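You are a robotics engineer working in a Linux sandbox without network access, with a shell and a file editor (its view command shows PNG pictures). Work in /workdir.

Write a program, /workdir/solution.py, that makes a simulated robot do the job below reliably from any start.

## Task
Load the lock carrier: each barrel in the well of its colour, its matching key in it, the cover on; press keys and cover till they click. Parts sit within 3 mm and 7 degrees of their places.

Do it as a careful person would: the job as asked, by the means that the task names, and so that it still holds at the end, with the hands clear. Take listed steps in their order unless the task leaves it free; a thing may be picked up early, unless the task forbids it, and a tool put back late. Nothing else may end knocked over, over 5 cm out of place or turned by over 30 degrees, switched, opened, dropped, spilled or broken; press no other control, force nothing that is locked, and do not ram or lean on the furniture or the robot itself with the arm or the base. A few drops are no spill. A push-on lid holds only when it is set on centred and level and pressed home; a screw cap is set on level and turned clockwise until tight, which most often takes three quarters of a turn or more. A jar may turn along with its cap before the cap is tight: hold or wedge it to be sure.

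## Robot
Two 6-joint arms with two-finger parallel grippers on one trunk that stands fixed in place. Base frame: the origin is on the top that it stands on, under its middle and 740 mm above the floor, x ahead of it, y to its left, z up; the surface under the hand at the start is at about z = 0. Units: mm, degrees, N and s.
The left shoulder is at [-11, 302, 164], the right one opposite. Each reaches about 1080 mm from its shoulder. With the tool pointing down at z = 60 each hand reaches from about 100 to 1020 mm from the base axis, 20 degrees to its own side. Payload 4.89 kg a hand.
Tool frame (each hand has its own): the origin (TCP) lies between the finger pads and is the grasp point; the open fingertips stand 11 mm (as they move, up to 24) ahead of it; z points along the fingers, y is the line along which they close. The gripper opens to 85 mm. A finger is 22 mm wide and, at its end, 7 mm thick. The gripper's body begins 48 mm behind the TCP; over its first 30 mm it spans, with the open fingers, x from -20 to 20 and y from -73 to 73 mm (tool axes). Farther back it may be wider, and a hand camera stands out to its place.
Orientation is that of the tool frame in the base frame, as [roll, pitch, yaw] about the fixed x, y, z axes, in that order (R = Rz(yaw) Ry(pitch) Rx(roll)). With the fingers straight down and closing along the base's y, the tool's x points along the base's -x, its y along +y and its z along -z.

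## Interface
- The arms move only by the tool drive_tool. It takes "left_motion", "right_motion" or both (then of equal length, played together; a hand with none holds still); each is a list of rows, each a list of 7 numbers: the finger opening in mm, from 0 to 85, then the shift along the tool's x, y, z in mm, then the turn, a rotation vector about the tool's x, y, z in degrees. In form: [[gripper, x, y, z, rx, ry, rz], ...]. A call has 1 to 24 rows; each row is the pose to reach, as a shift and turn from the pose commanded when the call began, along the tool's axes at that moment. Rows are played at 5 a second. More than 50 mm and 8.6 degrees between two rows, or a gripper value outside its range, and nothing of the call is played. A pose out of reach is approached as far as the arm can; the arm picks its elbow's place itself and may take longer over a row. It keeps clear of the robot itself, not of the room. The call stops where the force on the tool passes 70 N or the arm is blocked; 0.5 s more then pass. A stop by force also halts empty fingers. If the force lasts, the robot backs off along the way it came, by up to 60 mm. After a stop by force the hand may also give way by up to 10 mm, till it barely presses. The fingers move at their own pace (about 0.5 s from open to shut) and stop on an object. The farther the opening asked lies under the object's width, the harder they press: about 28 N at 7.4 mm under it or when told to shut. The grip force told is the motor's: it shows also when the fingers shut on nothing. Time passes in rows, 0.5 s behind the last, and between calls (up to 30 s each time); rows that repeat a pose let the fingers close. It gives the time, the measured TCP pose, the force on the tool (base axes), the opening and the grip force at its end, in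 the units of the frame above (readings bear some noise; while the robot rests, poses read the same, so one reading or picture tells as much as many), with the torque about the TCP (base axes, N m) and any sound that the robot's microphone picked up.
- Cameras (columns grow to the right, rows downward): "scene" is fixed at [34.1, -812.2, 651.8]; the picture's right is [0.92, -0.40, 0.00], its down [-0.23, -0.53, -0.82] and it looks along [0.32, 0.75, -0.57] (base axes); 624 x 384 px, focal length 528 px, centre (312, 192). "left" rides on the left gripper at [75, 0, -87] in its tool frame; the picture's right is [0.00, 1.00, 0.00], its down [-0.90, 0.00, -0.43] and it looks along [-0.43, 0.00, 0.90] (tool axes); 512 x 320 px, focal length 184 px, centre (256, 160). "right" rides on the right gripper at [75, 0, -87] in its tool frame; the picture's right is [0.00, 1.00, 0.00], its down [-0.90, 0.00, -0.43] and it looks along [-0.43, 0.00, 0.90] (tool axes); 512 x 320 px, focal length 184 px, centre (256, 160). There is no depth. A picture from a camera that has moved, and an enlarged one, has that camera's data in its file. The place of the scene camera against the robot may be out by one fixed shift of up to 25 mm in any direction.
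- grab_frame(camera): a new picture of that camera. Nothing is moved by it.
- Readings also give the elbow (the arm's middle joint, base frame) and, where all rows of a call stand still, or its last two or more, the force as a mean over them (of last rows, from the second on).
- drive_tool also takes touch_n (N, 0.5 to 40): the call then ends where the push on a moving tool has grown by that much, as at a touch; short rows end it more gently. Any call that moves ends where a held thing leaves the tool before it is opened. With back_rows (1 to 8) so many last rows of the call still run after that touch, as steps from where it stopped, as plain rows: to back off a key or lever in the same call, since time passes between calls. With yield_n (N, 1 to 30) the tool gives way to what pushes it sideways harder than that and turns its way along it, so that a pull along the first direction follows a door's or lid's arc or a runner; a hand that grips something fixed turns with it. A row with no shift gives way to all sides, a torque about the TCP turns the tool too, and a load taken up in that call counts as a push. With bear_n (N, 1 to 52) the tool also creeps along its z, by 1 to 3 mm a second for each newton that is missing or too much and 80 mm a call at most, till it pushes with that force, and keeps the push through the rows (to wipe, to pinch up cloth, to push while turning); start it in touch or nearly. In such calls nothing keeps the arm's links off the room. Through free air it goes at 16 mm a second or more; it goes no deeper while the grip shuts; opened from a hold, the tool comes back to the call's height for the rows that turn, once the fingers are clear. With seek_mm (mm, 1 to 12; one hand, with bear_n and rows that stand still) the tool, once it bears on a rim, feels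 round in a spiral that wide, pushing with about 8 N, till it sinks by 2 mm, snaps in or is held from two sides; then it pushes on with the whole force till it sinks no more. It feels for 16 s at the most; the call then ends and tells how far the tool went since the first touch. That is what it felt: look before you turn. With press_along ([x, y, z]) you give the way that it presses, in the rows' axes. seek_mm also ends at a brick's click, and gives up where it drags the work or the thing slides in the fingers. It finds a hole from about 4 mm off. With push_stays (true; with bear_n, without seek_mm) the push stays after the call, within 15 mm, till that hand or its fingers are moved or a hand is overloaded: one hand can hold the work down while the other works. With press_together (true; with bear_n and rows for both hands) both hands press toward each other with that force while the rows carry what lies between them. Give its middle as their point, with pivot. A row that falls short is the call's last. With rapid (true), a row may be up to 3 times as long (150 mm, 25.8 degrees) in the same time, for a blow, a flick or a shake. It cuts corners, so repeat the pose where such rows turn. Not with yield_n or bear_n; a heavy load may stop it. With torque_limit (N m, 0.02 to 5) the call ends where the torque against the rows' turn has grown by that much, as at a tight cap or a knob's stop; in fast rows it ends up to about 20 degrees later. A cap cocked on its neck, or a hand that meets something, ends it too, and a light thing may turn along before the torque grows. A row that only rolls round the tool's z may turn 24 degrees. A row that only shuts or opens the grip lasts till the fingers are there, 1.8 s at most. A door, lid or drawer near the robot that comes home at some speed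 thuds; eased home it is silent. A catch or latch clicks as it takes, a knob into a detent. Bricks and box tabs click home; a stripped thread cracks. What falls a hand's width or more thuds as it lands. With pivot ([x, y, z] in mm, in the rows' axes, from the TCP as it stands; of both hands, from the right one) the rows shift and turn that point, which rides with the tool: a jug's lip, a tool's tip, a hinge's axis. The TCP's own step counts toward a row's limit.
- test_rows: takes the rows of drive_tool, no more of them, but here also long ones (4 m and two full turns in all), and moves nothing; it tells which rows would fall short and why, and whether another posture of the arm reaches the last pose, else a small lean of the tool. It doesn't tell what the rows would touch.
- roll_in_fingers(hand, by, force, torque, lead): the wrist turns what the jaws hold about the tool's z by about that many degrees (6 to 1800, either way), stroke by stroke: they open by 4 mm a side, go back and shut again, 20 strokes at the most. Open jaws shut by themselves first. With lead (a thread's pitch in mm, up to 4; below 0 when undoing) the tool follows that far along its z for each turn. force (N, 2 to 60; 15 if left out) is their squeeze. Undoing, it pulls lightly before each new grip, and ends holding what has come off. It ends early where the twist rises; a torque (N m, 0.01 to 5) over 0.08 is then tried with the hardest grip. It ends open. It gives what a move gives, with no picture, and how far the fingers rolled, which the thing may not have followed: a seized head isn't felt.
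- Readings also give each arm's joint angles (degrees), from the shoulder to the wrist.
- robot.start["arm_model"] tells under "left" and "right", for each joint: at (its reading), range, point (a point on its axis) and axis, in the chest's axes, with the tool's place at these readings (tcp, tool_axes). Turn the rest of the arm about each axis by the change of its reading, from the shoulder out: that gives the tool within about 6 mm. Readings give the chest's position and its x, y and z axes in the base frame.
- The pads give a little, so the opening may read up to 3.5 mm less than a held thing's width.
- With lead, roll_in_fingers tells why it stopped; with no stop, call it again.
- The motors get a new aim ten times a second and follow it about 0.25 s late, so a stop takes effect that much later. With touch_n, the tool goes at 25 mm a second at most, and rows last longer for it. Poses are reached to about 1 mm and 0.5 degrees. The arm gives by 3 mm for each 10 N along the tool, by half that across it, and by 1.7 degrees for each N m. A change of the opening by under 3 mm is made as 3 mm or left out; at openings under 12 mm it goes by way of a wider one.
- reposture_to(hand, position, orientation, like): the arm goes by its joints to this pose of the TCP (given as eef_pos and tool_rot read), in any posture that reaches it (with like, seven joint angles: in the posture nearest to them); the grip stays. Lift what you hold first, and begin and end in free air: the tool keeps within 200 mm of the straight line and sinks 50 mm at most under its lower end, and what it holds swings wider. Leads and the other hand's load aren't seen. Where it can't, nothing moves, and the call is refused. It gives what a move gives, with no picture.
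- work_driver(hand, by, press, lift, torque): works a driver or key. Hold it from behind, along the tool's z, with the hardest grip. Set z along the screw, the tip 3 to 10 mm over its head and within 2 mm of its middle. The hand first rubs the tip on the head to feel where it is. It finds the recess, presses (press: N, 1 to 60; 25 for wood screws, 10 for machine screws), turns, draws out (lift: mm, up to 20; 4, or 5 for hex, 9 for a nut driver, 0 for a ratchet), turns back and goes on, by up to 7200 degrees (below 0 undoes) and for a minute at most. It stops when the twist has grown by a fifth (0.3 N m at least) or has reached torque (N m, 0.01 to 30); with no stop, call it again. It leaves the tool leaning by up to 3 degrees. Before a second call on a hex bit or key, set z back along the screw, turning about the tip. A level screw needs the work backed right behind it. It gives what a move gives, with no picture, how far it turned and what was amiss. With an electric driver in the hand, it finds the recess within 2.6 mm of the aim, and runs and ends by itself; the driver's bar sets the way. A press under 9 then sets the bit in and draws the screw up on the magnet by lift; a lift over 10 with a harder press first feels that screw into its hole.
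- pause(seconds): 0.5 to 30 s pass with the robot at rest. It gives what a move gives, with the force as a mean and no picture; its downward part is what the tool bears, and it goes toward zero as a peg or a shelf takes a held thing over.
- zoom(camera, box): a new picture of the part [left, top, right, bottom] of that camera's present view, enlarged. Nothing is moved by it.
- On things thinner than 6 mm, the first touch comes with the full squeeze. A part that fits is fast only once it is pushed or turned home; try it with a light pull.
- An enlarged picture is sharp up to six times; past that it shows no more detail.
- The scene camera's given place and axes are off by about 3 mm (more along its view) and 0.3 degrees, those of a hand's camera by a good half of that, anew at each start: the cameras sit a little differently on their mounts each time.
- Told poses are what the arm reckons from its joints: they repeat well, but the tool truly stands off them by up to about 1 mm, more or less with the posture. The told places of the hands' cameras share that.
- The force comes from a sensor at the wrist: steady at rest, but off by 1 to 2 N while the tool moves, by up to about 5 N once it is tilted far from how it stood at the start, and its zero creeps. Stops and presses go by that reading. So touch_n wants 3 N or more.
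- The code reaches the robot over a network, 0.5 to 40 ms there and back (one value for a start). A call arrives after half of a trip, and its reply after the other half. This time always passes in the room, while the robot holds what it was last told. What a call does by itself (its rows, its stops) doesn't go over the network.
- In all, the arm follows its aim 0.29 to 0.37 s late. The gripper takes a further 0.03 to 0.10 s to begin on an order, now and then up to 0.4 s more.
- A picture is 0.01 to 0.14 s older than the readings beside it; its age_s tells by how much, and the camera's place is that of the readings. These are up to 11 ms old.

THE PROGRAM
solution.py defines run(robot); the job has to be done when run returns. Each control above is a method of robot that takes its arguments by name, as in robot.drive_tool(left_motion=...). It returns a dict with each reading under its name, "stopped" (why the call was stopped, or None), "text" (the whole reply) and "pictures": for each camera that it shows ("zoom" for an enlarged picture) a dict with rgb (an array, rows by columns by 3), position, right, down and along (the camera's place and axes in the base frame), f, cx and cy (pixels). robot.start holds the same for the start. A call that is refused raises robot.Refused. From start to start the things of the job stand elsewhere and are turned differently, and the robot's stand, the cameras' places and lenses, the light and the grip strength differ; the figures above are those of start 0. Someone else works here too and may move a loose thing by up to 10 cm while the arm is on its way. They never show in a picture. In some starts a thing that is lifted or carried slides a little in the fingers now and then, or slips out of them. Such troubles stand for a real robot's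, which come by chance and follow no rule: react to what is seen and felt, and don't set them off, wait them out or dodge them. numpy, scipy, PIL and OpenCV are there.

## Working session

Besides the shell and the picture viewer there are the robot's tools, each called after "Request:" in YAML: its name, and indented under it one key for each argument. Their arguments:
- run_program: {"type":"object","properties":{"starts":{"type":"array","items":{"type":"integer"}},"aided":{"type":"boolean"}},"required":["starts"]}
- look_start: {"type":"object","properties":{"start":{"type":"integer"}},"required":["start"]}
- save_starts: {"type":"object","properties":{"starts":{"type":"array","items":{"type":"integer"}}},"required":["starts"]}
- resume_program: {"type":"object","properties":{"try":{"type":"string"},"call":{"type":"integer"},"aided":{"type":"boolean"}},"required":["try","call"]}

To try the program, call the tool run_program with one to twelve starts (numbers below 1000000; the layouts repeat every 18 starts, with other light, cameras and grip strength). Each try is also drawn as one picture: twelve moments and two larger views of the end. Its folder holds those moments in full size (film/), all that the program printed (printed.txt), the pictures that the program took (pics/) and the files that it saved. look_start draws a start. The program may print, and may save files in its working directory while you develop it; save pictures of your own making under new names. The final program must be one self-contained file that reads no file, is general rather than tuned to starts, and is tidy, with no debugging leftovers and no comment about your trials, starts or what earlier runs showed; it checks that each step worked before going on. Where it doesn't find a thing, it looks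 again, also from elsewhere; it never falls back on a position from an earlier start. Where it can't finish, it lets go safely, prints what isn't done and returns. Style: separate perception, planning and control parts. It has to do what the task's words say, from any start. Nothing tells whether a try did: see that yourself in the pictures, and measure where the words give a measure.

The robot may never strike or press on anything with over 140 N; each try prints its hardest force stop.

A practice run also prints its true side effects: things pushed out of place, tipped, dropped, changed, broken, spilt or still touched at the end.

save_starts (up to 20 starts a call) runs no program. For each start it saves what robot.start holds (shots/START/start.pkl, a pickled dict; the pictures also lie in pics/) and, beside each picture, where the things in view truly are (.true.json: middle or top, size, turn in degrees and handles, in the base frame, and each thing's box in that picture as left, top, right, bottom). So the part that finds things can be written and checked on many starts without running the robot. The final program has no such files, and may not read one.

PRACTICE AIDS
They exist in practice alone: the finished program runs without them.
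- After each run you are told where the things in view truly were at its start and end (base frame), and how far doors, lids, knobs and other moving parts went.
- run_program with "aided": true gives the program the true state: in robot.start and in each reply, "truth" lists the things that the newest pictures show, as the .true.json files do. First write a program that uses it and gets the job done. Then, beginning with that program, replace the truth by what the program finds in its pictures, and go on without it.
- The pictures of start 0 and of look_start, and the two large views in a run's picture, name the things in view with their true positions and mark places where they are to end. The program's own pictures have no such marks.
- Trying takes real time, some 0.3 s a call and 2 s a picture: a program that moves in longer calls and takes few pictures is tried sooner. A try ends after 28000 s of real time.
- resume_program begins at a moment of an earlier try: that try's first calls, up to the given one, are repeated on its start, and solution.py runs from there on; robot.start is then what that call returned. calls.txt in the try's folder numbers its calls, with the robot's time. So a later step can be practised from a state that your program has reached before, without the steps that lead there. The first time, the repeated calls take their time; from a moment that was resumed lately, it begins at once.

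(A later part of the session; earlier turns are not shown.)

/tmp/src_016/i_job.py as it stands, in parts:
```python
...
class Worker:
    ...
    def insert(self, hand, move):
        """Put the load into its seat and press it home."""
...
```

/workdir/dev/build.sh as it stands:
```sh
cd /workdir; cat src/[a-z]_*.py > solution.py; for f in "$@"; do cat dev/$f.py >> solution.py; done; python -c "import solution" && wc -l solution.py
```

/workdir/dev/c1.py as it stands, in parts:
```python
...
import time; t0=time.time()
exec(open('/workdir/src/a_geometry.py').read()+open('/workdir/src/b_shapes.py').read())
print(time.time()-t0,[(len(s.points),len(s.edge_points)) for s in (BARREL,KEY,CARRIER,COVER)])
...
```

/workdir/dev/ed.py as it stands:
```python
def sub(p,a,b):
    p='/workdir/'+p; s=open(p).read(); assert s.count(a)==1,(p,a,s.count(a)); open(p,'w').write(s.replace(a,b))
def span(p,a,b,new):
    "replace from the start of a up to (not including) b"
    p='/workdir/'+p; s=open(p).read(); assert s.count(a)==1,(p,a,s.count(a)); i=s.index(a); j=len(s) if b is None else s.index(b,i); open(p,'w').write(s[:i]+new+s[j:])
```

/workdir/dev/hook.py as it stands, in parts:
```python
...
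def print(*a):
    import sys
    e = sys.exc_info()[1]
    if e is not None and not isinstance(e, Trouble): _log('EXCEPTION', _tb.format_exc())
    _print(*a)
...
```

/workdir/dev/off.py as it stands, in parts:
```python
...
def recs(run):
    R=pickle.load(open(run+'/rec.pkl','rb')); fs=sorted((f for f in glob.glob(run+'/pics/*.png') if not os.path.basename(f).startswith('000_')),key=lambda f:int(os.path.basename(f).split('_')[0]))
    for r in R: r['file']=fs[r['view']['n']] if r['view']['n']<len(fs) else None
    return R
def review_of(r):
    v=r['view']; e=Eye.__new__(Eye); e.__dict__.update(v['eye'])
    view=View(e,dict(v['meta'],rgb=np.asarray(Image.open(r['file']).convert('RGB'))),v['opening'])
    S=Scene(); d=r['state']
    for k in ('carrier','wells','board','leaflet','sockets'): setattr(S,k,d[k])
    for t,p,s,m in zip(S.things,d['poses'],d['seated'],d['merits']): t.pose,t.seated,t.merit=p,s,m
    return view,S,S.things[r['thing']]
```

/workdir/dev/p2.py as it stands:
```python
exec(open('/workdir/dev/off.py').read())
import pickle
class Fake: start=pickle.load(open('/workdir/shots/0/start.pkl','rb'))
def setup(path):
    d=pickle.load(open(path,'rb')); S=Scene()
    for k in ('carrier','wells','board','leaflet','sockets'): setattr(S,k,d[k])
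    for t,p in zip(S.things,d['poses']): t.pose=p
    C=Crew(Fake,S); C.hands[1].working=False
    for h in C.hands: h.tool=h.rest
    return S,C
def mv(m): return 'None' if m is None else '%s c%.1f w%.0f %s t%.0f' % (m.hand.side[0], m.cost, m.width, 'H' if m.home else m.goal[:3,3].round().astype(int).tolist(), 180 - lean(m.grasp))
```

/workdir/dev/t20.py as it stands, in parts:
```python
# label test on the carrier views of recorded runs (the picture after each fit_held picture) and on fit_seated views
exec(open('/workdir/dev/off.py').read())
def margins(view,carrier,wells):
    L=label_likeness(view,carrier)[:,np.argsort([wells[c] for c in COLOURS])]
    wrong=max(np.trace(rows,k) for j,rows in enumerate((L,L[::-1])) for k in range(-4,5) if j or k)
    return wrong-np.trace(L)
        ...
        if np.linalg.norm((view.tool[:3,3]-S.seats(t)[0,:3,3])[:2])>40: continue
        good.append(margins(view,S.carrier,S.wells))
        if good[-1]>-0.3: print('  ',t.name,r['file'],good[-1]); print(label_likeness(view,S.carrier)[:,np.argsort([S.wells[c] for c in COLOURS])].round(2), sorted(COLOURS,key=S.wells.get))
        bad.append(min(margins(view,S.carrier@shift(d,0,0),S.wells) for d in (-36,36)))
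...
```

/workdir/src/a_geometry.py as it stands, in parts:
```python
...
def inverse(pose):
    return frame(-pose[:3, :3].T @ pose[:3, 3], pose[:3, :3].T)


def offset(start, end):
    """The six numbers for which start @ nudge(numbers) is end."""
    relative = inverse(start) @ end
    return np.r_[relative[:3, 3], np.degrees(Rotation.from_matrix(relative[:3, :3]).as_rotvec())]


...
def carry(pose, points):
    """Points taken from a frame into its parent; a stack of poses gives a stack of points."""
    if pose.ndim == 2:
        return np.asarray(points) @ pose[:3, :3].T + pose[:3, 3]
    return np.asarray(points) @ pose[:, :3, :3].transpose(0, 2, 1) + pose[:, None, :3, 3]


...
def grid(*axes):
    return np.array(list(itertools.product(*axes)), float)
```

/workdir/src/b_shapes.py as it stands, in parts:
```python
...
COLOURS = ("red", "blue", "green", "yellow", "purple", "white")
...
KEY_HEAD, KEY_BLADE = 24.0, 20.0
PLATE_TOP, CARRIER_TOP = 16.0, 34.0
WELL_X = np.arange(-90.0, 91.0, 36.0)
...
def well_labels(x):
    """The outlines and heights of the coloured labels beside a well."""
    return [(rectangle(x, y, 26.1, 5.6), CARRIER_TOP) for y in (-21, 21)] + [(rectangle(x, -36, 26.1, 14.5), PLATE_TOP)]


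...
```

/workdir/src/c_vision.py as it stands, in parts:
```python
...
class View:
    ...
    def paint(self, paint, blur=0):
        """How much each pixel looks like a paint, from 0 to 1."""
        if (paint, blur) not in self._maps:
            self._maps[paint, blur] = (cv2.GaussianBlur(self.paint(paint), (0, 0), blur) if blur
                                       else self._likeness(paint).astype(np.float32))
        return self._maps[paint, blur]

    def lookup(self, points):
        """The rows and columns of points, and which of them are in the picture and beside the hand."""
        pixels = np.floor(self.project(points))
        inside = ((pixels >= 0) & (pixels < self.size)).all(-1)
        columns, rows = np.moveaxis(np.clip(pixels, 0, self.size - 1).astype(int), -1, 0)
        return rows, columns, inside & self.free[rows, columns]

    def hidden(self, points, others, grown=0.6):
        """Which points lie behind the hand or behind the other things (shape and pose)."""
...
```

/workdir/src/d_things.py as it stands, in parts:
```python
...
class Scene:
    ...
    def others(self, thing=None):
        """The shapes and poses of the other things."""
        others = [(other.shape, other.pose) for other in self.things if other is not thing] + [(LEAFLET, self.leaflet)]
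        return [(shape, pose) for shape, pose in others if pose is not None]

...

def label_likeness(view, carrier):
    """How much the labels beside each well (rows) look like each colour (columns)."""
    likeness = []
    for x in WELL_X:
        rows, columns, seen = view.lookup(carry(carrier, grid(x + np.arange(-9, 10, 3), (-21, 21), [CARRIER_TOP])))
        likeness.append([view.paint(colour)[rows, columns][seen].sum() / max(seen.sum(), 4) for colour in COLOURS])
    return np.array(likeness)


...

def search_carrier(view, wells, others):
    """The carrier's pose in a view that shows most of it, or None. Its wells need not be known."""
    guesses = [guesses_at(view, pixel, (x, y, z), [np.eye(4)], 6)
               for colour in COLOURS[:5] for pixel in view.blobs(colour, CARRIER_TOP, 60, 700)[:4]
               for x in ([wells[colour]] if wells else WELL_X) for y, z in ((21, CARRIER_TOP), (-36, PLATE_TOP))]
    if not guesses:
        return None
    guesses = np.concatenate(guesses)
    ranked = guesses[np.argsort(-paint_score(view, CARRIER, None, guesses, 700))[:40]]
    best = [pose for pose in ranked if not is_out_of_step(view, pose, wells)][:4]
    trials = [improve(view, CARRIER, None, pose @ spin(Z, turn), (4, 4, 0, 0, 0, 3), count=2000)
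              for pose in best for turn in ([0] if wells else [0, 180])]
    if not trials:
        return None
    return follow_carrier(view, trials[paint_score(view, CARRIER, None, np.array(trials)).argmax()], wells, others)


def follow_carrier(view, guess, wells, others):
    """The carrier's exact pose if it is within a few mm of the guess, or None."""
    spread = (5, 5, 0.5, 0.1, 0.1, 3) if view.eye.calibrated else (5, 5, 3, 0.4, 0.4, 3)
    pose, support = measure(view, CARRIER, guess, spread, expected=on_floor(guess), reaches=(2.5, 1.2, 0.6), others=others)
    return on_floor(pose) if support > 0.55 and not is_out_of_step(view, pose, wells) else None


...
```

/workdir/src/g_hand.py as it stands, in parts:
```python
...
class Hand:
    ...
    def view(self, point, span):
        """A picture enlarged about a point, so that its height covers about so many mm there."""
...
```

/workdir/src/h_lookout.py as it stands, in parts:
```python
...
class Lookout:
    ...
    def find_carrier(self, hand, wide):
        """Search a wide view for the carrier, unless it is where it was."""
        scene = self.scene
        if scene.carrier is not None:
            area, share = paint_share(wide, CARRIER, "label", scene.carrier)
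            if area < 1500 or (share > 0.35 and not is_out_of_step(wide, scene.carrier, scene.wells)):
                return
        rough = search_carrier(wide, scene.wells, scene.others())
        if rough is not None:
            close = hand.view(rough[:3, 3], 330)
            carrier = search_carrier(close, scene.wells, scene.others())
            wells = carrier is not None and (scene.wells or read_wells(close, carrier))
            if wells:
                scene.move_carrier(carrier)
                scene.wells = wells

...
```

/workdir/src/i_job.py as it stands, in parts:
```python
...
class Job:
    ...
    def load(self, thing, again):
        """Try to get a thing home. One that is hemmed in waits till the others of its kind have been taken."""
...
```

```bash
cd /workdir && cat > /tmp/e1.py <<'E'
import sys; sys.path.insert(0,'/workdir/dev')
from ed import *
span('src/d_things.py','def label_likeness(view','def search_carrier(', '''def label_likeness(view, carrier, sides, others=()):
    """How much the labels on some sides of each well (rows) look like each colour (columns)."""
    likeness = []
    for x in WELL_X:
        points = carry(carrier, grid(x + np.arange(-9, 10, 3), LABEL_Y * np.array(sides), [CARRIER_TOP]))
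        rows, columns, seen = view.lookup(points)
        seen &= ~view.hidden(points, others, 2.0)
        likeness.append([view.paint(colour)[rows, columns][seen].sum() / max(seen.sum(), 4) for colour in COLOURS])
    return np.array(likeness)


def read_wells(view, carrier):
    """The x of each colour's well in the carrier's frame, or None."""
    likeness = label_likeness(view, carrier, (-1, 1))
    wells = likeness.argmax(0)
    return dict(zip(COLOURS, WELL_X[wells])) if len(set(wells)) == len(COLOURS) and likeness.max(0).min() > 0.3 else None


def is_out_of_step(view, carrier, wells, others):
    """Whether the labels on the camera's side tell that a pose of the carrier is off by whole wells, or end for end."""
    if not wells:
        return False
    side = 1 if carry(inverse(carrier), view.position)[1] > LABEL_Y else -1
    likeness = label_likeness(view, carrier, [side], others)[:, np.argsort([wells[colour] for colour in COLOURS])]
    return max(np.trace(rows, k) for rows in (likeness, likeness[::-1]) for k in range(-4, 5)) > np.trace(likeness) + 0.4


''')
sub('src/d_things.py','is_out_of_step(view, pose, wells)][:4]','is_out_of_step(view, pose, wells, others)][:4]')
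sub('src/d_things.py','not is_out_of_step(view, pose, wells) else None','not is_out_of_step(view, pose, wells, others) else None')
sub('src/h_lookout.py','is_out_of_step(wide, scene.carrier, scene.wells)','is_out_of_step(wide, scene.carrier, scene.wells, scene.others())')
sub('src/b_shapes.py','PLATE_TOP, CARRIER_TOP = 16.0, 34.0','PLATE_TOP, CARRIER_TOP, LABEL_Y = 16.0, 34.0, 21.0')
sub('src/b_shapes.py','for y in (-21, 21)] +','for y in (-LABEL_Y, LABEL_Y)] +')
sub('src/d_things.py','for y, z in ((21, CARRIER_TOP), (-36','for y, z in ((LABEL_Y, CARRIER_TOP), (-36')
sub('dev/t20.py','''def margins(view,carrier,wells):
    L=label_likeness(view,carrier)''','''def margins(view,carrier,wells):
    L=label_likeness(view,carrier,[1 if carry(inverse(carrier), view.position)[1] > LABEL_Y else -1],O)''')
sub('dev/t20.py','''        good.append(''','''        O=S.others(t)+[(t.shape,r['fit'][1])]
        good.append(''')
sub('dev/t20.py','''; print(label_likeness(view,S.carrier)[:,np.argsort([S.wells[c] for c in COLOURS])].round(2), sorted(COLOURS,key=S.wells.get))''','')
E
python /tmp/e1.py; ls -d runs/02[0-3]* | tr '\n' ' '; OMP_NUM_THREADS=1 python dev/t20.py runs/024_start* runs/026_start144 runs/026_start146 runs/025* runs/023*
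```

```text
runs/020_start111 runs/021_start111 runs/022_start111 runs/023_start111 runs/024_start129 10 true pose: worst [-1. -1. -1.]  shifted: least [1.  1.  1.5]
runs/024_start133 26 true pose: worst [-1. -1. -1.]  shifted: least [0.  0.  0.5]
runs/024_start134 26 true pose: worst [-1. -1. -1.]  shifted: least [0. 1. 1.]
runs/024_start135 27 true pose: worst [-1. -1. -1.]  shifted: least [0. 1. 1.]
runs/024_start137 25 true pose: worst [-1. -1. -1.]  shifted: least [0. 1. 1.]
runs/024_start140 26 true pose: worst [-1.   -1.   -0.75]  shifted: least [0. 1. 1.]
runs/024_start142 26 true pose: worst [-1. -1. -1.]  shifted: least [0.  0.  0.5]
runs/024_start143 26 true pose: worst [-1. -1. -1.]  shifted: least [0.   0.   0.25]
   yellow key runs/026_start144/pics/389_zoom.png 0.0
runs/026_start144 24 true pose: worst [-1. -1.  0.]  shifted: least [0.   0.   0.03]
   yellow key runs/026_start146/pics/419_zoom.png -0.11428571428571421
runs/026_start146 24 true pose: worst [-1.   -1.   -0.11]  shifted: least [0.   0.   0.11]Traceback (most recent call last):
  File "/workdir/dev/t20.py", line 10, in <module>
    for r in recs(run):
             ~~~~^^^^^
  File "<string>", line 25, in recs
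FileNotFoundError: [Errno 2] No such file or directory: 'runs/025_start142/rec.pkl'
```

```bash
cd /workdir && cat > dev/t21.py <<'E'
# search_carrier on the wide views that follow fit_held views, with stale beliefs
exec(open('/workdir/dev/off.py').read())
for run in sys.argv[1:]:
    fs=sorted((f for f in glob.glob(run+'/pics/*.png') if not os.path.basename(f).startswith('000_')),key=lambda f:int(os.path.basename(f).split('_')[0]))
    true=pickle.load(open(run+'/scene.pkl','rb'))['carrier']
    for r in recs(run):
        if r['what']!='fit_held' or r['view']['n']+2>=len(fs): continue
        f=fs[r['view']['n']+2]; m=json.load(open(f[:-4]+'.json'))
        if 'zoom' in f or np.linalg.norm(np.array(m['position'])-r['view']['meta']['position'])>1: continue
        r=dict(r,file=f,view=dict(r['view'],meta={**r['view']['meta'],**{k:m[k] for k in ('f','cx','cy') if k in m}}))
        view,S,t=review_of(r)
        O=S.others(t)+[(t.shape,r['fit'][1])]
        t0=time.time(); c=search_carrier(view,S.wells,O)
        print(run,r['view']['call'],t.name,None if c is None else offset(true,c)[[0,1,5]].round(1),'%.1fs'%(time.time()-t0),flush=True)
E
OMP_NUM_THREADS=1 python dev/t21.py runs/026_start*; sed -n 60,76p runs/026_start155/log.txt | cut -c1-200; sed -n 297,400p runs/026_start155/log.txt | cut -c1-200
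```

```text
runs/026_start144 147 yellow barrel [-0.3  0.1  0. ] 1.1s
runs/026_start144 345 yellow key [0. 0. 0.] 1.1s
runs/026_start144 458 cover [ 0.1  0.2 -0. ] 1.2s
runs/026_start146 121 yellow barrel [-0.2 -0.1 -0.1] 1.2s
runs/026_start146 375 yellow key [-0.  -0.   0.1] 1.1s
runs/026_start146 467 cover [ 0.   0.7 -0. ] 1.0s
runs/026_start148 184 yellow barrel [-0.3  0.1  0. ] 1.0s
runs/026_start148 383 yellow key [ 0.6 -0.  -0. ] 1.2s
runs/026_start155 138 yellow barrel [-1.1  0.7 -0.3] 1.4s
runs/026_start155 365 yellow key [-1.1  1.2 -0.4] 1.1s
[73 t134]   feel True off [0.4, 0.1, 22.2] rot [0.1, 0.1, 0.1] f [0.3, 1.8, -1.3] w 16.7 clicks 0
[74 t147]   STOPPED stopped in row 6 (left hand): it sank and bears again, or is held from two sides; the commanded pose is now the measured one
[74 t147]   press 8 {'seek_mm': 3} moved [2.3, 1.6, -16.1] f [0.1, 0.3, 0.2] clicks 0
[75 t149]   grip 24 w 23.5 moved [-0.1, -0.1, 0.0] f [-0.3, -0.2, -0.3]
[78 t152]       fit_seated error [-0.0, -0.6, 0.1] lean 0/0
[78 t152]   place blue barrel 0.82 [225.0, -69.6, 37.1] yaw -30 lean 0 seat [0.6, 0.3, 0.6, -0.0, 0.1, -1.2]
[78 t152] plan green barrel left cost 6.3 w 33 home True tilt-in-thing 0 goal [256.0, -87.0, 16.0] tool lean 0 cpu 1.4
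[83 t160]       recognise error [-6.4, -11.3, -13.9] lean 90/0
[83 t160]   weak red key 0.37 [198.0, 160.0, 35.0]
[84 t160]       recognise error [0.2, -0.4, -0.5] lean 0/0
[84 t160]   place green barrel 0.77 [154.2, 171.6, 29.5] yaw -81 lean 0 seat -
[84 t160] plan green barrel left cost 3.8 w 33 home True tilt-in-thing 0 goal [256.0, -87.0, 16.0] tool lean 0 cpu 1.4
[88 t174]   feel True off [0.7, -0.7, 7.4] rot [0.0, -0.0, -0.3] f [-0.2, 0.1, -0.2] w 46.9 clicks 0
[89 t175]   grip 47 w 46.9 moved [-0.7, 0.6, -0.3] f [0.3, 0.0, 0.1]
[90 t177] TROUBLE the fingers did not get hold of it
[95 t180]       recognise error [0.3, -0.8, 0.0] lean 90/90
[95 t180]   place cover 0.67 [168.3, 275.2, 37.0] yaw -176 lean 90 seat -
[374 t583] TROUBLE it met something on the way down
[377 t591]   feel True off [0.0, 0.1, 50.9] rot [-0.0, 0.1, -0.0] f [-0.8, 0.3, 1.6] w 22.1 clicks 3
[378 t592]   grip 29 w 28.9 moved [0.0, 0.0, 0.0] f [-0.5, 0.3, 0.7]
[380 t596] plan yellow key left cost 3.6 w 22 home True tilt-in-thing 0 goal [260.0, -78.0, 57.0] tool lean 0 cpu 0.9
[384 t598]   weak yellow key 0.31 [283.0, -111.0, 35.0]
[384 t598]   place yellow key 0.31 [287.5, -112.5, 37.5] yaw 171 lean 90 seat -
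[385 t598]   weak yellow key 0.31 [281.0, -123.0, 38.0]
[385 t598]   place yellow key 0.31 [287.5, -112.6, 37.5] yaw -97 lean 90 seat -
[385 t598] plan yellow key left cost 27.6 w 22 home True tilt-in-thing 45 goal [260.0, -78.0, 57.0] tool lean 45 cpu 1.6
[390 t613]   place yellow key 0.51 [265.9, -141.4, 32.0] yaw -120 lean 0 seat -
[390 t613] plan yellow key left cost 5.0 w 22 home True tilt-in-thing 0 goal [260.0, -78.0, 57.0] tool lean 0 cpu 0.9
[393 t620]   GONE yellow key [278.0, 0.0, 41.0]
[394 t620]   weak yellow key 0.36 [285.0, -107.0, 35.0]
[394 t620]   place yellow key 0.36 [283.9, -130.3, 37.5] yaw 25 lean 90 seat -
[395 t620]   weak yellow key 0.34 [274.0, -124.0, 37.0]
[395 t620]   place yellow key 0.34 [284.4, -129.7, 37.5] yaw 86 lean 90 seat -
[395 t620] plan yellow key left cost 20.2 w 44 home False tilt-in-thing 90 goal [392.0, -61.0, 3.0] tool lean 0 cpu 4.3
[399 t636]   feel False off [-0.5, -0.3, -0.6] rot [-0.0, 0.2, -0.1] f [-0.2, -0.4, 0.6] w 49.6 clicks 3
[400 t638]   grip 0 w 0.0 moved [0.4, -0.2, 0.5] f [-0.8, -0.7, 0.2]
[401 t640]   grip 50 w 50.0 moved [-0.0, -0.3, -0.4] f [-0.7, -0.4, 0.3]
[402 t642] TROUBLE the fingers did not get hold of it
[407 t649]   place yellow key 0.00 [259.9, -78.6, 59.1] yaw -29 lean 0 seat [0.5, -0.1, 0.1, 0.0, 0.1, 0.1]
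[412 t656]   place yellow key 0.00 [260.2, -79.0, 59.8] yaw -28 lean 0 seat [0.6, -0.2, 0.8, 0.1, 0.2, 0.7]
[418 t662]   weak yellow key 0.40 [288.0, -102.0, 35.0]
[418 t662]   place yellow key 0.40 [277.5, -120.6, 37.5] yaw -123 lean 90 seat -
[419 t662]   place yellow key 0.47 [279.7, -121.8, 37.5] yaw 166 lean 90 seat -
[420 t662] visited (np.float64(281.0), np.float64(-135.4), 0) board [263.8, 206.6, 4.5] yaw 97 lean 0 leaflet [461.0, -92.0] missing []
[420 t662] plan yellow key left cost 18.4 w 22 home True tilt-in-thing 45 goal [260.0, -79.0, 57.0] tool lean 45 cpu 0.4
[425 t676]   weak yellow key 0.43 [274.0, -132.0, 38.0]
[425 t676]   place yellow key 0.43 [265.5, -143.0, 32.0] yaw -119 lean 0 seat -
[425 t676] plan yellow key left cost 4.8 w 22 home True tilt-in-thing 0 goal [260.0, -79.0, 57.0] tool lean 0 cpu 0.8
[428 t682]   GONE yellow key [277.0, 0.0, 16.0]
[429 t682]   weak yellow key 0.37 [285.0, -107.0, 35.0]
[429 t682]   place yellow key 0.37 [283.9, -130.7, 37.5] yaw 20 lean 90 seat -
[430 t682]   weak yellow key 0.37 [274.0, -124.0, 37.0]
[430 t682]   place yellow key 0.37 [283.9, -130.7, 37.5] yaw 22 lean 90 seat -
[430 t682] plan yellow key left cost 22.0 w 44 home False tilt-in-thing 90 goal [302.0, -1.0, 3.0] tool lean 0 cpu 4.2
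[435 t700]   place yellow key 0.48 [265.7, -143.6, 32.0] yaw -119 lean 0 seat -
[435 t700] plan yellow key left cost 4.2 w 22 home True tilt-in-thing 0 goal [260.0, -79.0, 57.0] tool lean 0 cpu 0.9
[439 t708]   feel False off [0.2, 0.1, 0.2] rot [-0.2, -0.1, 0.1] f [-0.6, -0.5, 0.2] w 35.7 clicks 3
[440 t710]   grip 0 w 0.0 moved [0.1, 0.0, 0.1] f [-0.7, -0.5, 0.2]
[441 t712]   grip 36 w 36.0 moved [0.1, 0.0, -0.0] f [-0.5, -0.4, -0.1]
[442 t714] TROUBLE the fingers did not get hold of it
[446 t715]   place yellow key 0.00 [259.8, -78.5, 59.1] yaw -29 lean 0 seat [0.5, -0.1, 0.1, 0.0, 0.1, 0.2]
[451 t723]   place yellow key 0.00 [260.0, -78.9, 59.9] yaw -28 lean 0 seat [0.6, -0.2, 0.9, 0.1, 0.1, 0.8]
[457 t729]   weak yellow key 0.30 [288.0, -102.0, 35.0]
[457 t729]   place yellow key 0.30 [269.6, -139.2, 37.5] yaw -110 lean 90 seat -
[458 t729]   weak yellow key 0.36 [270.0, -135.0, 35.0]
[458 t729]   place yellow key 0.36 [278.8, -139.8, 40.4] yaw -118 lean 87 seat -
[460 t729]   place yellow key 0.46 [278.8, -139.9, 40.5] yaw -118 lean 87 seat -
[460 t729] visited (np.float64(265.6), np.float64(-143.3), 0) board [263.8, 206.6, 4.5] yaw 97 lean 0 leaflet [461.0, -92.0] missing []
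[460 t729] plan yellow key left cost 18.4 w 44 home False tilt-in-thing 90 goal [392.0, -61.0, 3.0] tool lean 15 cpu 24.9
[465 t770]   weak yellow key 0.41 [268.0, -134.0, 41.0]
[465 t770]   place yellow key 0.41 [266.9, -145.2, 32.0] yaw -119 lean 0 seat -
[465 t770] plan yellow key left cost 6.2 w 22 home True tilt-in-thing 15 goal [260.0, -78.0, 57.0] tool lean 15 cpu 0.8
[469 t777]   weak yellow key 0.43 [267.0, -145.0, 44.0]
[469 t777]   place yellow key 0.43 [278.2, -121.1, 37.5] yaw -134 lean 90 seat -
[469 t777] plan yellow key left cost 17.9 w 22 home True tilt-in-thing 45 goal [260.0, -78.0, 57.0] tool lean 45 cpu 0.4
[473 t783]   weak yellow key 0.45 [272.0, -131.0, 38.0]
[473 t783]   place yellow key 0.45 [264.8, -142.9, 32.0] yaw -119 lean 0 seat -
[473 t783] plan yellow key left cost 4.8 w 22 home True tilt-in-thing 0 goal [260.0, -78.0, 57.0] tool lean 0 cpu 0.8
[476 t789]   GONE yellow key [277.0, 0.0, 30.0]
[477 t789]   weak yellow key 0.37 [285.0, -107.0, 35.0]
[477 t789]   place yellow key 0.37 [279.9, -114.5, 37.5] yaw -155 lean 90 seat -
[478 t789]   weak yellow key 0.37 [274.0, -125.0, 38.0]
[478 t789]   place yellow key 0.37 [279.9, -114.4, 37.5] yaw -46 lean 90 seat -
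[478 t789] plan yellow key left cost 20.5 w 22 home True tilt-in-thing 45 goal [260.0, -78.0, 57.0] tool lean 45 cpu 0.3
[482 t799]   place yellow key 0.54 [265.3, -141.7, 32.0] yaw -119 lean 0 seat -
[482 t799] plan yellow key left cost 4.9 w 22 home True tilt-in-thing 0 goal [260.0, -78.0, 57.0] tool lean 0 cpu 0.8
[485 t806]   GONE yellow key [278.0, 0.0, 53.0]
[486 t806]   weak yellow key 0.38 [285.0, -106.0, 35.0]
[486 t806]   place yellow key 0.38 [280.1, -114.4, 37.5] yaw 143 lean 90 seat -
[487 t806]   weak yellow key 0.39 [274.0, -125.0, 38.0]
[487 t806]   place yellow key 0.39 [280.0, -114.3, 37.5] yaw 145 lean 90 seat -
[487 t806] TROUBLE it does not keep still
[487 t806] plan yellow key left cost 20.5 w 22 home True tilt-in-thing 45 goal [260.0, -78.0, 57.0] tool lean 45 cpu 0.3
[491 t816]   place yellow key 0.56 [265.3, -141.6, 32.0] yaw -119 lean 0 seat -
[491 t816] plan yellow key left cost 4.9 w 22 home True tilt-in-thing 0 goal [260.0, -78.0, 57.0] tool lean 0 cpu 0.8
[494 t822]   GONE yellow key [276.0, 0.0, 39.0]
[495 t822]   weak yellow key 0.36 [285.0, -106.0, 35.0]
[495 t822]   place yellow key 0.36 [280.0, -114.4, 37.5] yaw 45 lean 90 seat -
[496 t822]   weak yellow key 0.39 [274.0, -125.0, 37.0]
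[496 t822]   place yellow key 0.39 [279.9, -114.4, 37.5] yaw 125 lean 90 seat -
[496 t822] plan yellow key left cost 20.5 w 22 home True tilt-in-thing 45 goal [260.0, -78.0, 57.0] tool lean 45 cpu 0.3
[500 t832]   place yellow key 0.55 [265.6, -141.5, 32.0] yaw -119 lean 0 seat -
[500 t832] plan yellow key left cost 5.0 w 22 home True tilt-in-thing 0 goal [260.0, -78.0, 57.0] tool lean 0 cpu 0.8
[503 t838]   GONE yellow key [277.0, 0.0, 40.0]
[504 t838]   weak yellow key 0.39 [285.0, -107.0, 35.0]
[504 t838]   place yellow key 0.39 [280.1, -114.6, 37.5] yaw -152 lean 90 seat -
[505 t838]   weak yellow key 0.37 [274.0, -125.0, 38.0]
[505 t838]   place yellow key 0.37 [279.9, -114.6, 37.5] yaw 55 lean 90 seat -
[505 t838] plan yellow key left cost 20.4 w 22 home True tilt-in-thing 45 goal [260.0, -78.0, 57.0] tool lean 45 cpu 0.3
[509 t848]   place yellow key 0.53 [265.4, -142.0, 32.0] yaw -119 lean 0 seat -
[509 t848] plan yellow key left cost 4.9 w 22 home True tilt-in-thing 0 goal [260.0, -78.0, 57.0] tool lean 0 cpu 0.8
[512 t855]   GONE yellow key [278.0, 0.0, 44.0]
[513 t855]   weak yellow key 0.38 [285.0, -107.0, 35.0]
[513 t855]   place yellow key 0.38 [283.7, -130.6, 37.5] yaw 24 lean 90 seat -
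[514 t855]   weak yellow key 0.39 [274.0, -124.0, 37.0]
[514 t855]   place yellow key 0.39 [279.8, -114.5, 37.5] yaw -121 lean 90 seat -
[514 t855] TROUBLE it does not keep still
[514 t855] plan yellow key left cost 20.4 w 22 home True tilt-in-thing 45 goal [260.0, -78.0, 57.0] tool lean 45 cpu 0.3
[518 t864]   place yellow key 0.53 [265.5, -142.0, 32.0] yaw -119 lean 0 seat -
[518 t864] plan yellow key left cost 4.9 w 22 home True tilt-in-thing 0 goal [260.0, -78.0, 57.0] tool lean 0 cpu 0.8
[521 t870]   GONE yellow key [276.0, 0.0, 43.0]
```

```bash
cd /workdir && sh dev/build.sh hook hook2
```

```text
2374 solution.py
```

Request:
run_program:
  starts: [166,173]
  aided: true

```text
start 166: the program ran to its end; ended at 848 s after 551 calls; force stops 0; side effects: none; picture: runs/027_start166/film.png
truly, at the start (base frame, mm): lock carrier middle [335.0, -123.0, 17.0], turned 40.0 degrees; red lock barrel middle [340.0, 27.0, 21.0], turned -140.0 degrees; blue lock barrel middle [205.0, 167.0, 30.0], turned 146.0 degrees; green lock barrel middle [189.0, 55.0, 30.0], turned -142.0 degrees; yellow lock barrel middle [439.0, 51.0, 7.0], turned -11.0 degrees; purple lock barrel middle [236.0, 37.0, 30.0], turned 174.0 degrees; white lock barrel middle [390.0, 136.0, 30.0], turned -78.0 degrees; red door key middle [383.0, -321.0, 32.0], turned -89.0 degrees; blue door key middle [327.0, -322.0, 32.0], turned -89.0 degrees; green door key middle [271.0, -367.0, 32.0], turned -89.0 degrees; yellow door key middle [383.0, -365.0, 32.0], turned -89.0 degrees; purple door key middle [271.0, -323.0, 32.0], turned -89.0 degrees; white door key middle [327.0, -366.0, 32.0], turned -89.0 degrees; clear carrier cover middle [364.0, 227.0, 37.0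], turned -3.0 degrees; lock carrier leaflet middle [600.0, -137.0, 133.0], turned -94.0 degrees; heavy stapler lever middle [811.0, 100.0, 370.0], turned to -0.0 degrees (shut 0.0, open 72.0)
truly, at the end (base frame, mm): lock carrier middle [335.0, -123.0, 17.0], turned 40.0 degrees; red lock barrel middle [267.0, -181.0, 37.0], turned 40.0 degrees; blue lock barrel middle [294.0, -158.0, 37.0], turned 40.0 degrees; green lock barrel middle [321.0, -135.0, 37.0], turned 41.0 degrees; yellow lock barrel middle [349.0, -112.0, 37.0], turned 40.0 degrees; purple lock barrel middle [376.0, -89.0, 37.0], turned 40.0 degrees; white lock barrel middle [404.0, -65.0, 37.0], turned 41.0 degrees; red door key middle [262.0, -175.0, 59.0], turned -140.0 degrees; blue door key middle [289.0, -152.0, 60.0], turned -139.0 degrees; green door key middle [316.0, -129.0, 59.0], turned -140.0 degrees; yellow door key middle [344.0, -106.0, 59.0], turned -140.0 degrees; purple door key middle [371.0, -82.0, 59.0], turned -140.0 degrees; white door key middle [399.0, -59.0, 60.0], turned 40.0 degrees; clear carrier cover middle [335.0, -123.0, 63.0], turned 40.0 degrees
truly, parts that move: heavy stapler lever turns from 0 (shut) to 72 (open) degrees: -0 at the start, -0 to -0 on the way, -0 at the end
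red barrel: it is no longer where it was
purple barrel: the fingers did not get hold of it
white barrel: the left arm stopped in row 5 (left hand): the held thing left the tool; the commanded pose is now the measured one
The carrier is loaded.
calls 551 cpu 212

start 173: the program ran to its end; ended at 911 s after 557 calls; force stops 0; side effects: none; picture: runs/027_start173/film.png
truly, at the start (base frame, mm): lock carrier middle [272.0, -95.0, 17.0], turned -29.0 degrees; red lock barrel middle [198.0, 158.0, 30.0], turned -159.0 degrees; blue lock barrel middle [282.0, 37.0, 21.0], turned -118.0 degrees; green lock barrel middle [154.0, 172.0, 30.0], turned -81.0 degrees; yellow lock barrel middle [363.0, 42.0, 21.0], turned -85.0 degrees; purple lock barrel middle [185.0, 110.0, 30.0], turned -98.0 degrees; white lock barrel middle [369.0, 206.0, 30.0], turned -38.0 degrees; red door key middle [321.0, -263.0, 32.0], turned -79.0 degrees; blue door key middle [266.0, -273.0, 32.0], turned -79.0 degrees; green door key middle [219.0, -327.0, 32.0], turned -79.0 degrees; yellow door key middle [329.0, -306.0, 32.0], turned -79.0 degrees; purple door key middle [211.0, -284.0, 32.0], turned -79.0 degrees; white door key middle [274.0, -316.0, 32.0], turned -79.0 degrees; clear carrier cover middle [168.0, 276.0, 37.0], turned -176.0 degrees; lock carrier leaflet middle [557.0, -91.0, 133.0], turned -87.0 degrees; heavy stapler lever middle [761.0, 150.0, 370.0], turned to -0.0 degrees (shut 0.0, open 72.0)
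truly, at the end (base frame, mm): lock carrier middle [272.0, -95.0, 17.0], turned -29.0 degrees; red lock barrel middle [193.0, -52.0, 37.0], turned -29.0 degrees; blue lock barrel middle [225.0, -70.0, 37.0], turned -28.0 degrees; green lock barrel middle [257.0, -87.0, 37.0], turned -29.0 degrees; yellow lock barrel middle [288.0, -104.0, 37.0], turned -28.0 degrees; purple lock barrel middle [320.0, -122.0, 37.0], turned -29.0 degrees; white lock barrel middle [351.0, -139.0, 37.0], turned -30.0 degrees; red door key middle [197.0, -45.0, 59.0], turned -29.0 degrees; blue door key middle [229.0, -63.0, 60.0], turned -29.0 degrees; green door key middle [260.0, -80.0, 59.0], turned -29.0 degrees; yellow door key middle [292.0, -97.0, 59.0], turned -29.0 degrees; purple door key middle [323.0, -115.0, 59.0], turned -29.0 degrees; white door key middle [355.0, -132.0, 59.0], turned -29.0 degrees; clear carrier cover middle [272.0, -95.0, 63.0], turned 151.0 degrees
truly, parts that move: heavy stapler lever turns from 0 (shut) to 72 (open) degrees: -0 at the start, -0 to -0 on the way, -0 at the end
purple barrel: the fingers did not get hold of it
cover: the left arm finds no way
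cover: the left arm finds no way
cover: the left arm finds no way
The carrier is loaded.
calls 557 cpu 316
```

```bash
cd /workdir && grep -n "FALSIFY cover" runs/027_start173/log.txt; awk '/FALSIFY cover/{p=1} p' runs/027_start173/log.txt | cut -c1-260 | head -70
```

```text
322:[406 t563] FALSIFY cover
[406 t563] FALSIFY cover
[406 t563]    by [-52.0, 74.0] 25
[406 t563] plan cover left cost 38.0 w 75 home False tilt-in-thing 90 goal [217.0, 250.0, 37.0] tool lean 45 cpu 12.1
[406 t563] TROUBLE the left arm finds no way
[406 t563] plan cover left cost 44.8 w 75 home False tilt-in-thing 90 goal [263.0, 200.0, 37.0] tool lean 45 cpu 11.5
[406 t563] TROUBLE the left arm finds no way
[406 t563] plan cover left cost 37.8 w 75 home False tilt-in-thing 90 goal [263.0, 200.0, 37.0] tool lean 30 cpu 20.7
[410 t600]   GONE cover [1067.0, 0.0, 0.0]
[411 t600]       recognise error [0.8, 0.2, 0.0] lean 90/90
[411 t600]   place cover 0.67 [168.8, 276.2, 37.0] yaw -176 lean 90 seat -
[412 t600]       recognise error [0.8, 0.2, 0.0] lean 90/90
[412 t600]   place cover 0.68 [168.8, 276.2, 37.0] yaw -176 lean 90 seat -
[412 t600] plan cover left cost 16.0 w 75 home False tilt-in-thing 90 goal [240.0, 194.0, 37.0] tool lean 0 cpu 22.1
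[416 t627]       recognise error [0.6, 0.3, -0.0] lean 90/90
[416 t627]   weak cover 0.38 [166.0, 314.0, 37.0]
[416 t627]   place cover 0.38 [168.6, 276.3, 37.0] yaw -176 lean 90 seat -
[416 t627] plan cover left cost 13.8 w 75 home False tilt-in-thing 90 goal [240.0, 194.0, 37.0] tool lean 0 cpu 24.0
[417 t627]   test_rows left hand would fall short: row 2, 3 (row 2: the arm would meet the robot's body; short by 61.0 mm and 0.0 degrees; another posture of the arm reaches the last pose)
[417 t627] TROUBLE the left arm finds no way
[417 t627] plan cover right cost 16.6 w 75 home False tilt-in-thing 90 goal [217.0, 170.0, 37.0] tool lean 0 cpu 7.5
[431 t682]   calibrate 3 [0.91, -0.39, 0.16, 0.01, 0.1, 0.02] 0.15
[435 t688]       recognise error [0.6, -0.1, 0.0] lean 90/90
[435 t688]   weak cover 0.44 [166.0, 314.0, 37.0]
[435 t688]   place cover 0.44 [168.6, 275.9, 37.0] yaw -176 lean 90 seat -
[435 t688] plan cover right cost 12.4 w 75 home False tilt-in-thing 90 goal [217.0, 170.0, 37.0] tool lean 0 cpu 7.2
[439 t702]   feel False off [0.1, 0.3, -0.8] rot [-0.1, 0.0, 0.1] f [0.6, 0.1, 0.9] w 85.1 clicks 0
[440 t704]   grip 0 w 74.8 moved [-0.0, 0.1, 0.1] f [0.8, 0.6, 0.7]
[445 t710]   held cover 0.60  [-0.2, 0.6, -0.2, -0.0, -0.3, -0.1]
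[445 t710]       fit_held error [0.3, 0.3, -0.5] lean 90/90
[445 t710]   onward right cost 0.1 w 75 home False tilt-in-thing 90 goal [217.0, 170.0, 37.0] tool lean 0
[448 t720]   feel False off [-0.1, -0.4, 0.3] rot [-0.0, -0.0, 0.2] f [-0.4, 0.1, -1.1] w 74.8 clicks 0
[449 t720]   held cover 0.61  [-0.2, 0.6, -0.2, -0.0, -0.3, -0.1]
[449 t720]       fit_held error [0.3, 0.6, -0.1] lean 90/90
[449 t720]   onward right cost 0.0 w 75 home False tilt-in-thing 90 goal [217.0, 170.0, 37.0] tool lean 0
[451 t724]   feel True off [-0.3, 0.7, 6.6] rot [0.1, -0.2, 0.2] f [0.1, 0.5, -1.0] w 74.8 clicks 0
[452 t725]   grip 82 w 82.1 moved [0.0, 0.0, 0.0] f [0.2, 0.2, 1.0]
[454 t728] plan cover left cost 14.6 w 70 home True tilt-in-thing 15 goal [273.0, -95.0, 16.0] tool lean 15 cpu 0.7
[462 t741]       recognise error [0.2, 0.2, -0.0] lean 90/90
[462 t741]   place cover 0.57 [239.2, 211.2, 37.0] yaw 149 lean 90 seat -
[463 t741]       recognise error [0.5, -0.0, -0.0] lean 90/90
[463 t741]   place cover 0.55 [239.5, 211.0, 37.0] yaw 149 lean 90 seat -
[463 t741] plan cover left cost 10.4 w 70 home True tilt-in-thing 15 goal [273.0, -95.0, 16.0] tool lean 15 cpu 0.8
[467 t753]   feel False off [-0.1, 0.1, -0.3] rot [-0.1, -0.1, 0.0] f [0.2, 4.2, 1.9] w 85.1 clicks 6
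[468 t754]   grip 0 w 70.0 moved [0.0, 0.3, -0.1] f [0.2, 3.8, 1.9]
[469 t756]   LEANT the left upper arm leant on something, up to 12 N
[470 t759]   LEANT the left upper arm leant on something, up to 12 N
[470 t759] FALSIFY carrier cover
[470 t759]    by [53.0, 28.0] -12
[470 t759]   carrier [325.8, -67.0, 17.0] yaw -41 lean 0 [33.2, 50.0, -12.0]
[474 t768]   held cover 0.69 SLID [-0.9, 0.2, -0.5, -0.4, 14.7, 3.0]
[474 t768]       fit_held error [7.4, 13.8, 2.1] lean 15/8
[475 t768]   follow_carrier failed
[476 t768]   carrier [272.7, -95.1, 17.0] yaw -29 lean 0 [-21.9, -56.0, 12.0]
[476 t768]   onward left cost 2.8 w 70 home False tilt-in-thing 30 goal [270.0, 150.0, 9.0] tool lean 30
[479 t772]   held cover 0.62  [-0.2, 0.2, 0.1, -0.0, 0.2, 0.1]
[479 t772]       fit_held error [-0.3, 15.7, -1.4] lean 1/22
[479 t772]   onward left cost 1.1 w 70 home False tilt-in-thing 30 goal [270.0, 150.0, 9.0] tool lean 30
[481 t778]   feel False off [0.4, -0.0, 0.3] rot [0.0, 0.1, 0.1] f [0.4, 1.7, -0.8] w 70.4 clicks 6
[482 t778]   held cover 0.52  [-0.1, 0.1, -0.0, -0.1, -0.0, -0.3]
[482 t778]       fit_held error [-0.9, 15.6, -2.3] lean 0/23
[482 t778]   onward left cost 1.0 w 70 home False tilt-in-thing 30 goal [270.0, 150.0, 9.0] tool lean 30
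[484 t781]   feel True off [0.0, -0.7, 11.8] rot [-0.0, -0.2, 0.3] f [0.4, 1.8, -0.2] w 70.4 clicks 6
[485 t783]   grip 77 w 77.7 moved [-0.1, -0.1, 0.0] f [0.5, 2.2, 1.6]
[487 t786] plan cover left cost 1.5 w 14 home True tilt-in-thing 0 goal [273.0, -95.0, 16.0] tool lean 0 cpu 0.7
[490 t791]   GONE cover [916.0, 0.0, 0.0]
[491 t791]       recognise error [0.4, 0.8, -0.0] lean 90/90
[491 t791]   place cover 0.58 [272.4, 55.8, 28.0] yaw 2 lean 90 seat -
[492 t791]       recognise error [0.3, 0.7, 0.0] lean 90/90
[492 t791]   place cover 0.56 [272.3, 55.7, 28.0] yaw 2 lean 90 seat -
[492 t791] plan cover left cost 13.5 w 70 home False tilt-in-thing 75 goal [270.0, 180.0, 9.0] tool lean 75 cpu 6.2
```

View /workdir/runs/027_start173/film.png

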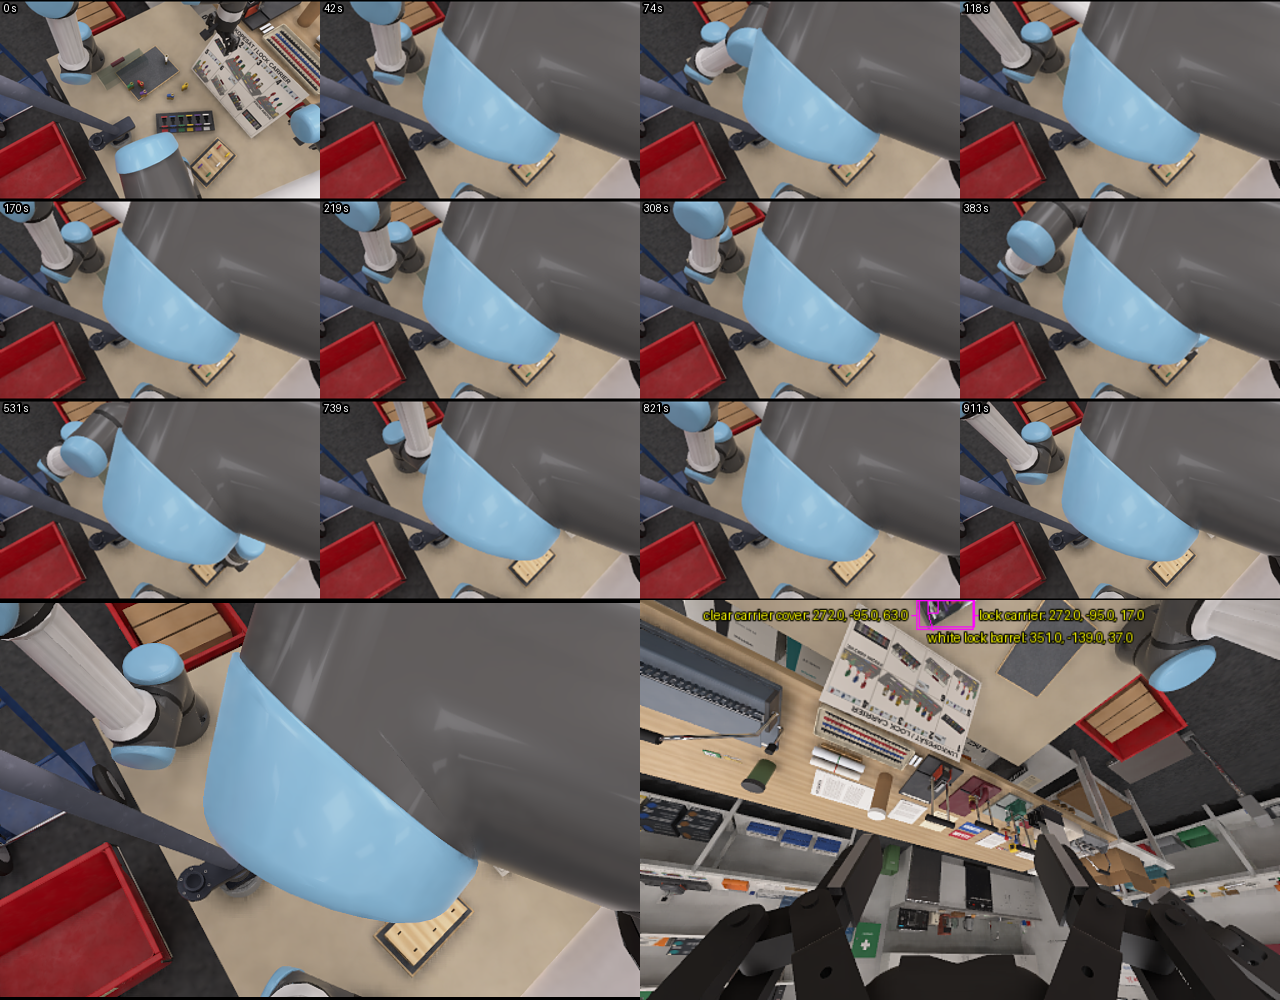

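```bash
cd /workdir && sed -n 460,476p runs/027_start173/calls.txt | cut -c1-330; awk '/\[492 t791\] plan/{p=1} p' runs/027_start173/log.txt | cut -c1-200; grep -c LEANT runs/*/log.txt | grep -v ":0"; cat dev/p15.py
```

```text
460 741.4 s drive_tool
461 741.4 s grab_frame
462 741.8 s zoom
463 744.9 s zoom
464 748.9 s test_rows
465 749.1 s test_rows
466 750.6 s drive_tool
467 753.1 s drive_tool
468 754.5 s drive_tool
469 756.4 s drive_tool
470 758.9 s drive_tool
471 759.3 s test_rows
472 763.6 s drive_tool
473 767.6 s drive_tool
474 767.6 s zoom
475 768.0 s zoom
476 768.0 s grab_frame
[492 t791] plan cover left cost 13.5 w 70 home False tilt-in-thing 75 goal [270.0, 180.0, 9.0] tool lean 75 cpu 6.2
[496 t808]       recognise error [0.6, 0.9, 0.0] lean 90/90
[496 t808]   place cover 0.73 [272.6, 55.9, 28.0] yaw 1 lean 90 seat -
[496 t808] plan cover left cost 11.3 w 70 home False tilt-in-thing 75 goal [270.0, 180.0, 9.0] tool lean 75 cpu 6.2
[500 t819]   feel False off [0.4, -0.2, 0.0] rot [0.0, 0.2, -0.0] f [-0.6, -0.6, -0.4] w 84.5 clicks 6
[501 t821]   grip 0 w 70.0 moved [0.0, -0.3, 0.3] f [0.8, -1.2, -0.7]
[507 t833]   held cover 0.37  [-0.3, 0.5, -0.3, -0.0, 0.0, -0.3]
[507 t833]       fit_held error [0.3, 0.4, 0.4] lean 1/0
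[507 t833]   onward left cost 6.5 w 70 home False tilt-in-thing 75 goal [300.0, 180.0, 9.0] tool lean 75
[510 t836]   held cover 0.37  [-0.4, 0.6, -0.3, -0.0, 0.0, -0.3]
[510 t836]       fit_held error [0.4, 0.2, -0.4] lean 0/0
[510 t836]   onward left cost 6.3 w 70 home False tilt-in-thing 75 goal [300.0, 180.0, 9.0] tool lean 75
[512 t841]   feel False off [-0.4, 0.1, -0.7] rot [-0.2, 0.1, -0.1] f [-2.4, -1.1, -3.4] w 70.0 clicks 6
[513 t841]   held cover 0.41  [-0.4, 0.6, -0.3, -0.0, 0.0, -0.3]
[513 t841]       fit_held error [0.5, 0.8, -0.2] lean 0/0
[513 t841]   onward left cost 6.3 w 70 home False tilt-in-thing 75 goal [300.0, 180.0, 9.0] tool lean 75
[515 t845]   feel True off [0.0, -0.1, 6.4] rot [-0.1, 0.0, -0.2] f [-2.4, -1.6, -1.3] w 70.0 clicks 6
[516 t847]   grip 77 w 77.2 moved [0.0, 0.0, 0.0] f [-2.9, -1.6, -1.9]
[518 t850] plan cover left cost 2.1 w 14 home True tilt-in-thing 0 goal [273.0, -95.0, 16.0] tool lean 0 cpu 0.8
[523 t857]       recognise error [1.4, 0.3, -0.5] lean 0/0
[523 t857]   place cover 0.52 [301.4, 180.3, 55.5] yaw 0 lean 0 seat -
[524 t857]       recognise error [1.5, 1.0, -0.5] lean 0/0
[524 t857]   place cover 0.54 [301.5, 181.0, 55.5] yaw 180 lean 0 seat -
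[524 t857] plan cover left cost -0.3 w 14 home True tilt-in-thing 0 goal [273.0, -95.0, 16.0] tool lean 0 cpu 1.0
[528 t869]   feel False off [-0.2, 0.2, -0.1] rot [0.3, 0.1, -0.1] f [-0.4, -0.5, 0.3] w 27.9 clicks 6
[529 t870]   grip 0 w 14.1 moved [-0.1, 0.1, -0.1] f [-0.9, -1.2, 0.3]
[534 t877]   held cover 0.56  [0.3, 0.6, 0.0, 0.1, -0.2, -0.6]
[534 t877]       fit_held error [0.9, -0.2, 0.5] lean 0/0
[535 t877]   onward left cost 0.3 w 14 home True tilt-in-thing 0 goal [273.0, -95.0, 16.0] tool lean 0
[538 t885]   feel False off [-0.4, -0.5, 0.3] rot [0.0, 0.2, 0.0] f [-0.1, -0.4, -1.7] w 14.1 clicks 6
[539 t885]   held cover 0.54  [0.2, 0.6, 0.0, 0.1, -0.2, -0.6]
[539 t885]       fit_held error [0.5, -0.0, -0.3] lean 0/0
[540 t885]   onward left cost 0.2 w 14 home True tilt-in-thing 0 goal [273.0, -95.0, 16.0] tool lean 0
[542 t889]   feel True off [0.1, -0.0, 7.6] rot [0.0, -0.3, 0.0] f [0.5, -0.9, 0.7] w 14.1 clicks 6
[542 t889] FALSIFY no press cover
[543 t891]   grip 21 w 21.1 moved [0.0, 0.0, 0.0] f [-0.2, -0.4, 0.4]
[546 t894]       fit_seated error [0.8, 0.4, 0.1] lean 0/0
[546 t894]   place cover 0.69 [272.8, -94.6, 64.1] yaw -29 lean 0 seat [0.1, -0.0, 1.6, -0.0, -0.0, -0.0]
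[549 t898]   feel True off [0.2, -0.0, 5.4] rot [0.1, -0.0, -0.0] f [0.1, -0.6, 1.5] w 0.0 clicks 6
[550 t900]   press 15 {} moved [0.4, -0.4, -0.2] f [-0.6, 1.4, 14.7] clicks 6
[551 t902]   heard snap
[551 t902]   press 30 {} moved [0.0, -0.1, -1.2] f [-3.6, 6.7, 30.4] clicks 7
[552 t903]   press 2 {} moved [0.0, -0.1, -0.6] f [0.7, -0.4, 1.6] clicks 7
[554 t907]   grip 40 w 40.0 moved [0.0, 0.2, -0.3] f [0.0, 0.4, -0.2]
[555 t907]       fit_seated error [0.8, 0.4, -0.2] lean 0/0
[555 t907]   place cover 0.69 [272.8, -94.6, 62.8] yaw -29 lean 0 seat [0.1, 0.0, 0.3, -0.0, 0.1, -0.0]
runs/027_start173/log.txt:2
exec(open('/workdir/dev/p2.py').read())
def from_rec(run,call=None):
    R=recs(run); R=[r for r in R if call is None or r['view']['call']<=call]; r=max([r for r in R if r['view']['call']==R[-1]['view']['call']],key=lambda r:r['fit'][0]); d=r['state']; S=Scene()
    for k in ('carrier','wells','board','leaflet','sockets'): setattr(S,k,d[k])
    for t,p,s,m in zip(S.things,d['poses'],d['seated'],d['merits']): t.pose,t.seated,t.merit=p,s,m
    t=S.things[r['thing']]; t.pose=r['fit'][1]
    C=Crew(Fake,S); C.hands[1].working=False
    for h in C.hands: h.tool=h.rest
    return S,C,t
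if __name__=='__main__':
    S,C,t=from_rec(sys.argv[1],int(sys.argv[2]) if len(sys.argv)>2 else None); P=C.planner
    print(t.name,desc(t.shape,t.pose),'up in thing',t.pose[2,:3].round(2),'axis',t.pose[:3,2].round(2),S.leaflet[:2,3],heading(S.leaflet[:3,0]))
    for care in (ROOMY,CRAMPED):
        t0=time.time(); picks=P.picks(t,t.pose,care); print('picks %.1f'%(time.time()-t0))
        for h,room,g in picks:
            if len(g.tools): print(h.side,round(g.width),[(int(180-lean(t.pose@x)),int(180-lean(x)),round(c)) for x,c in zip(g.tools,g.costs)][:12])
        t0=time.time()
        for moves in P.set_downs(t,t.pose,picks): print(len(moves),[mv(m) for m in moves[:4]],'%.1f'%(time.time()-t0), [any(P.carrying(t,t.pose,m)) for m in moves[:4]], [P.goes_home(t,m.goal,True) for m in moves[:2]])
```

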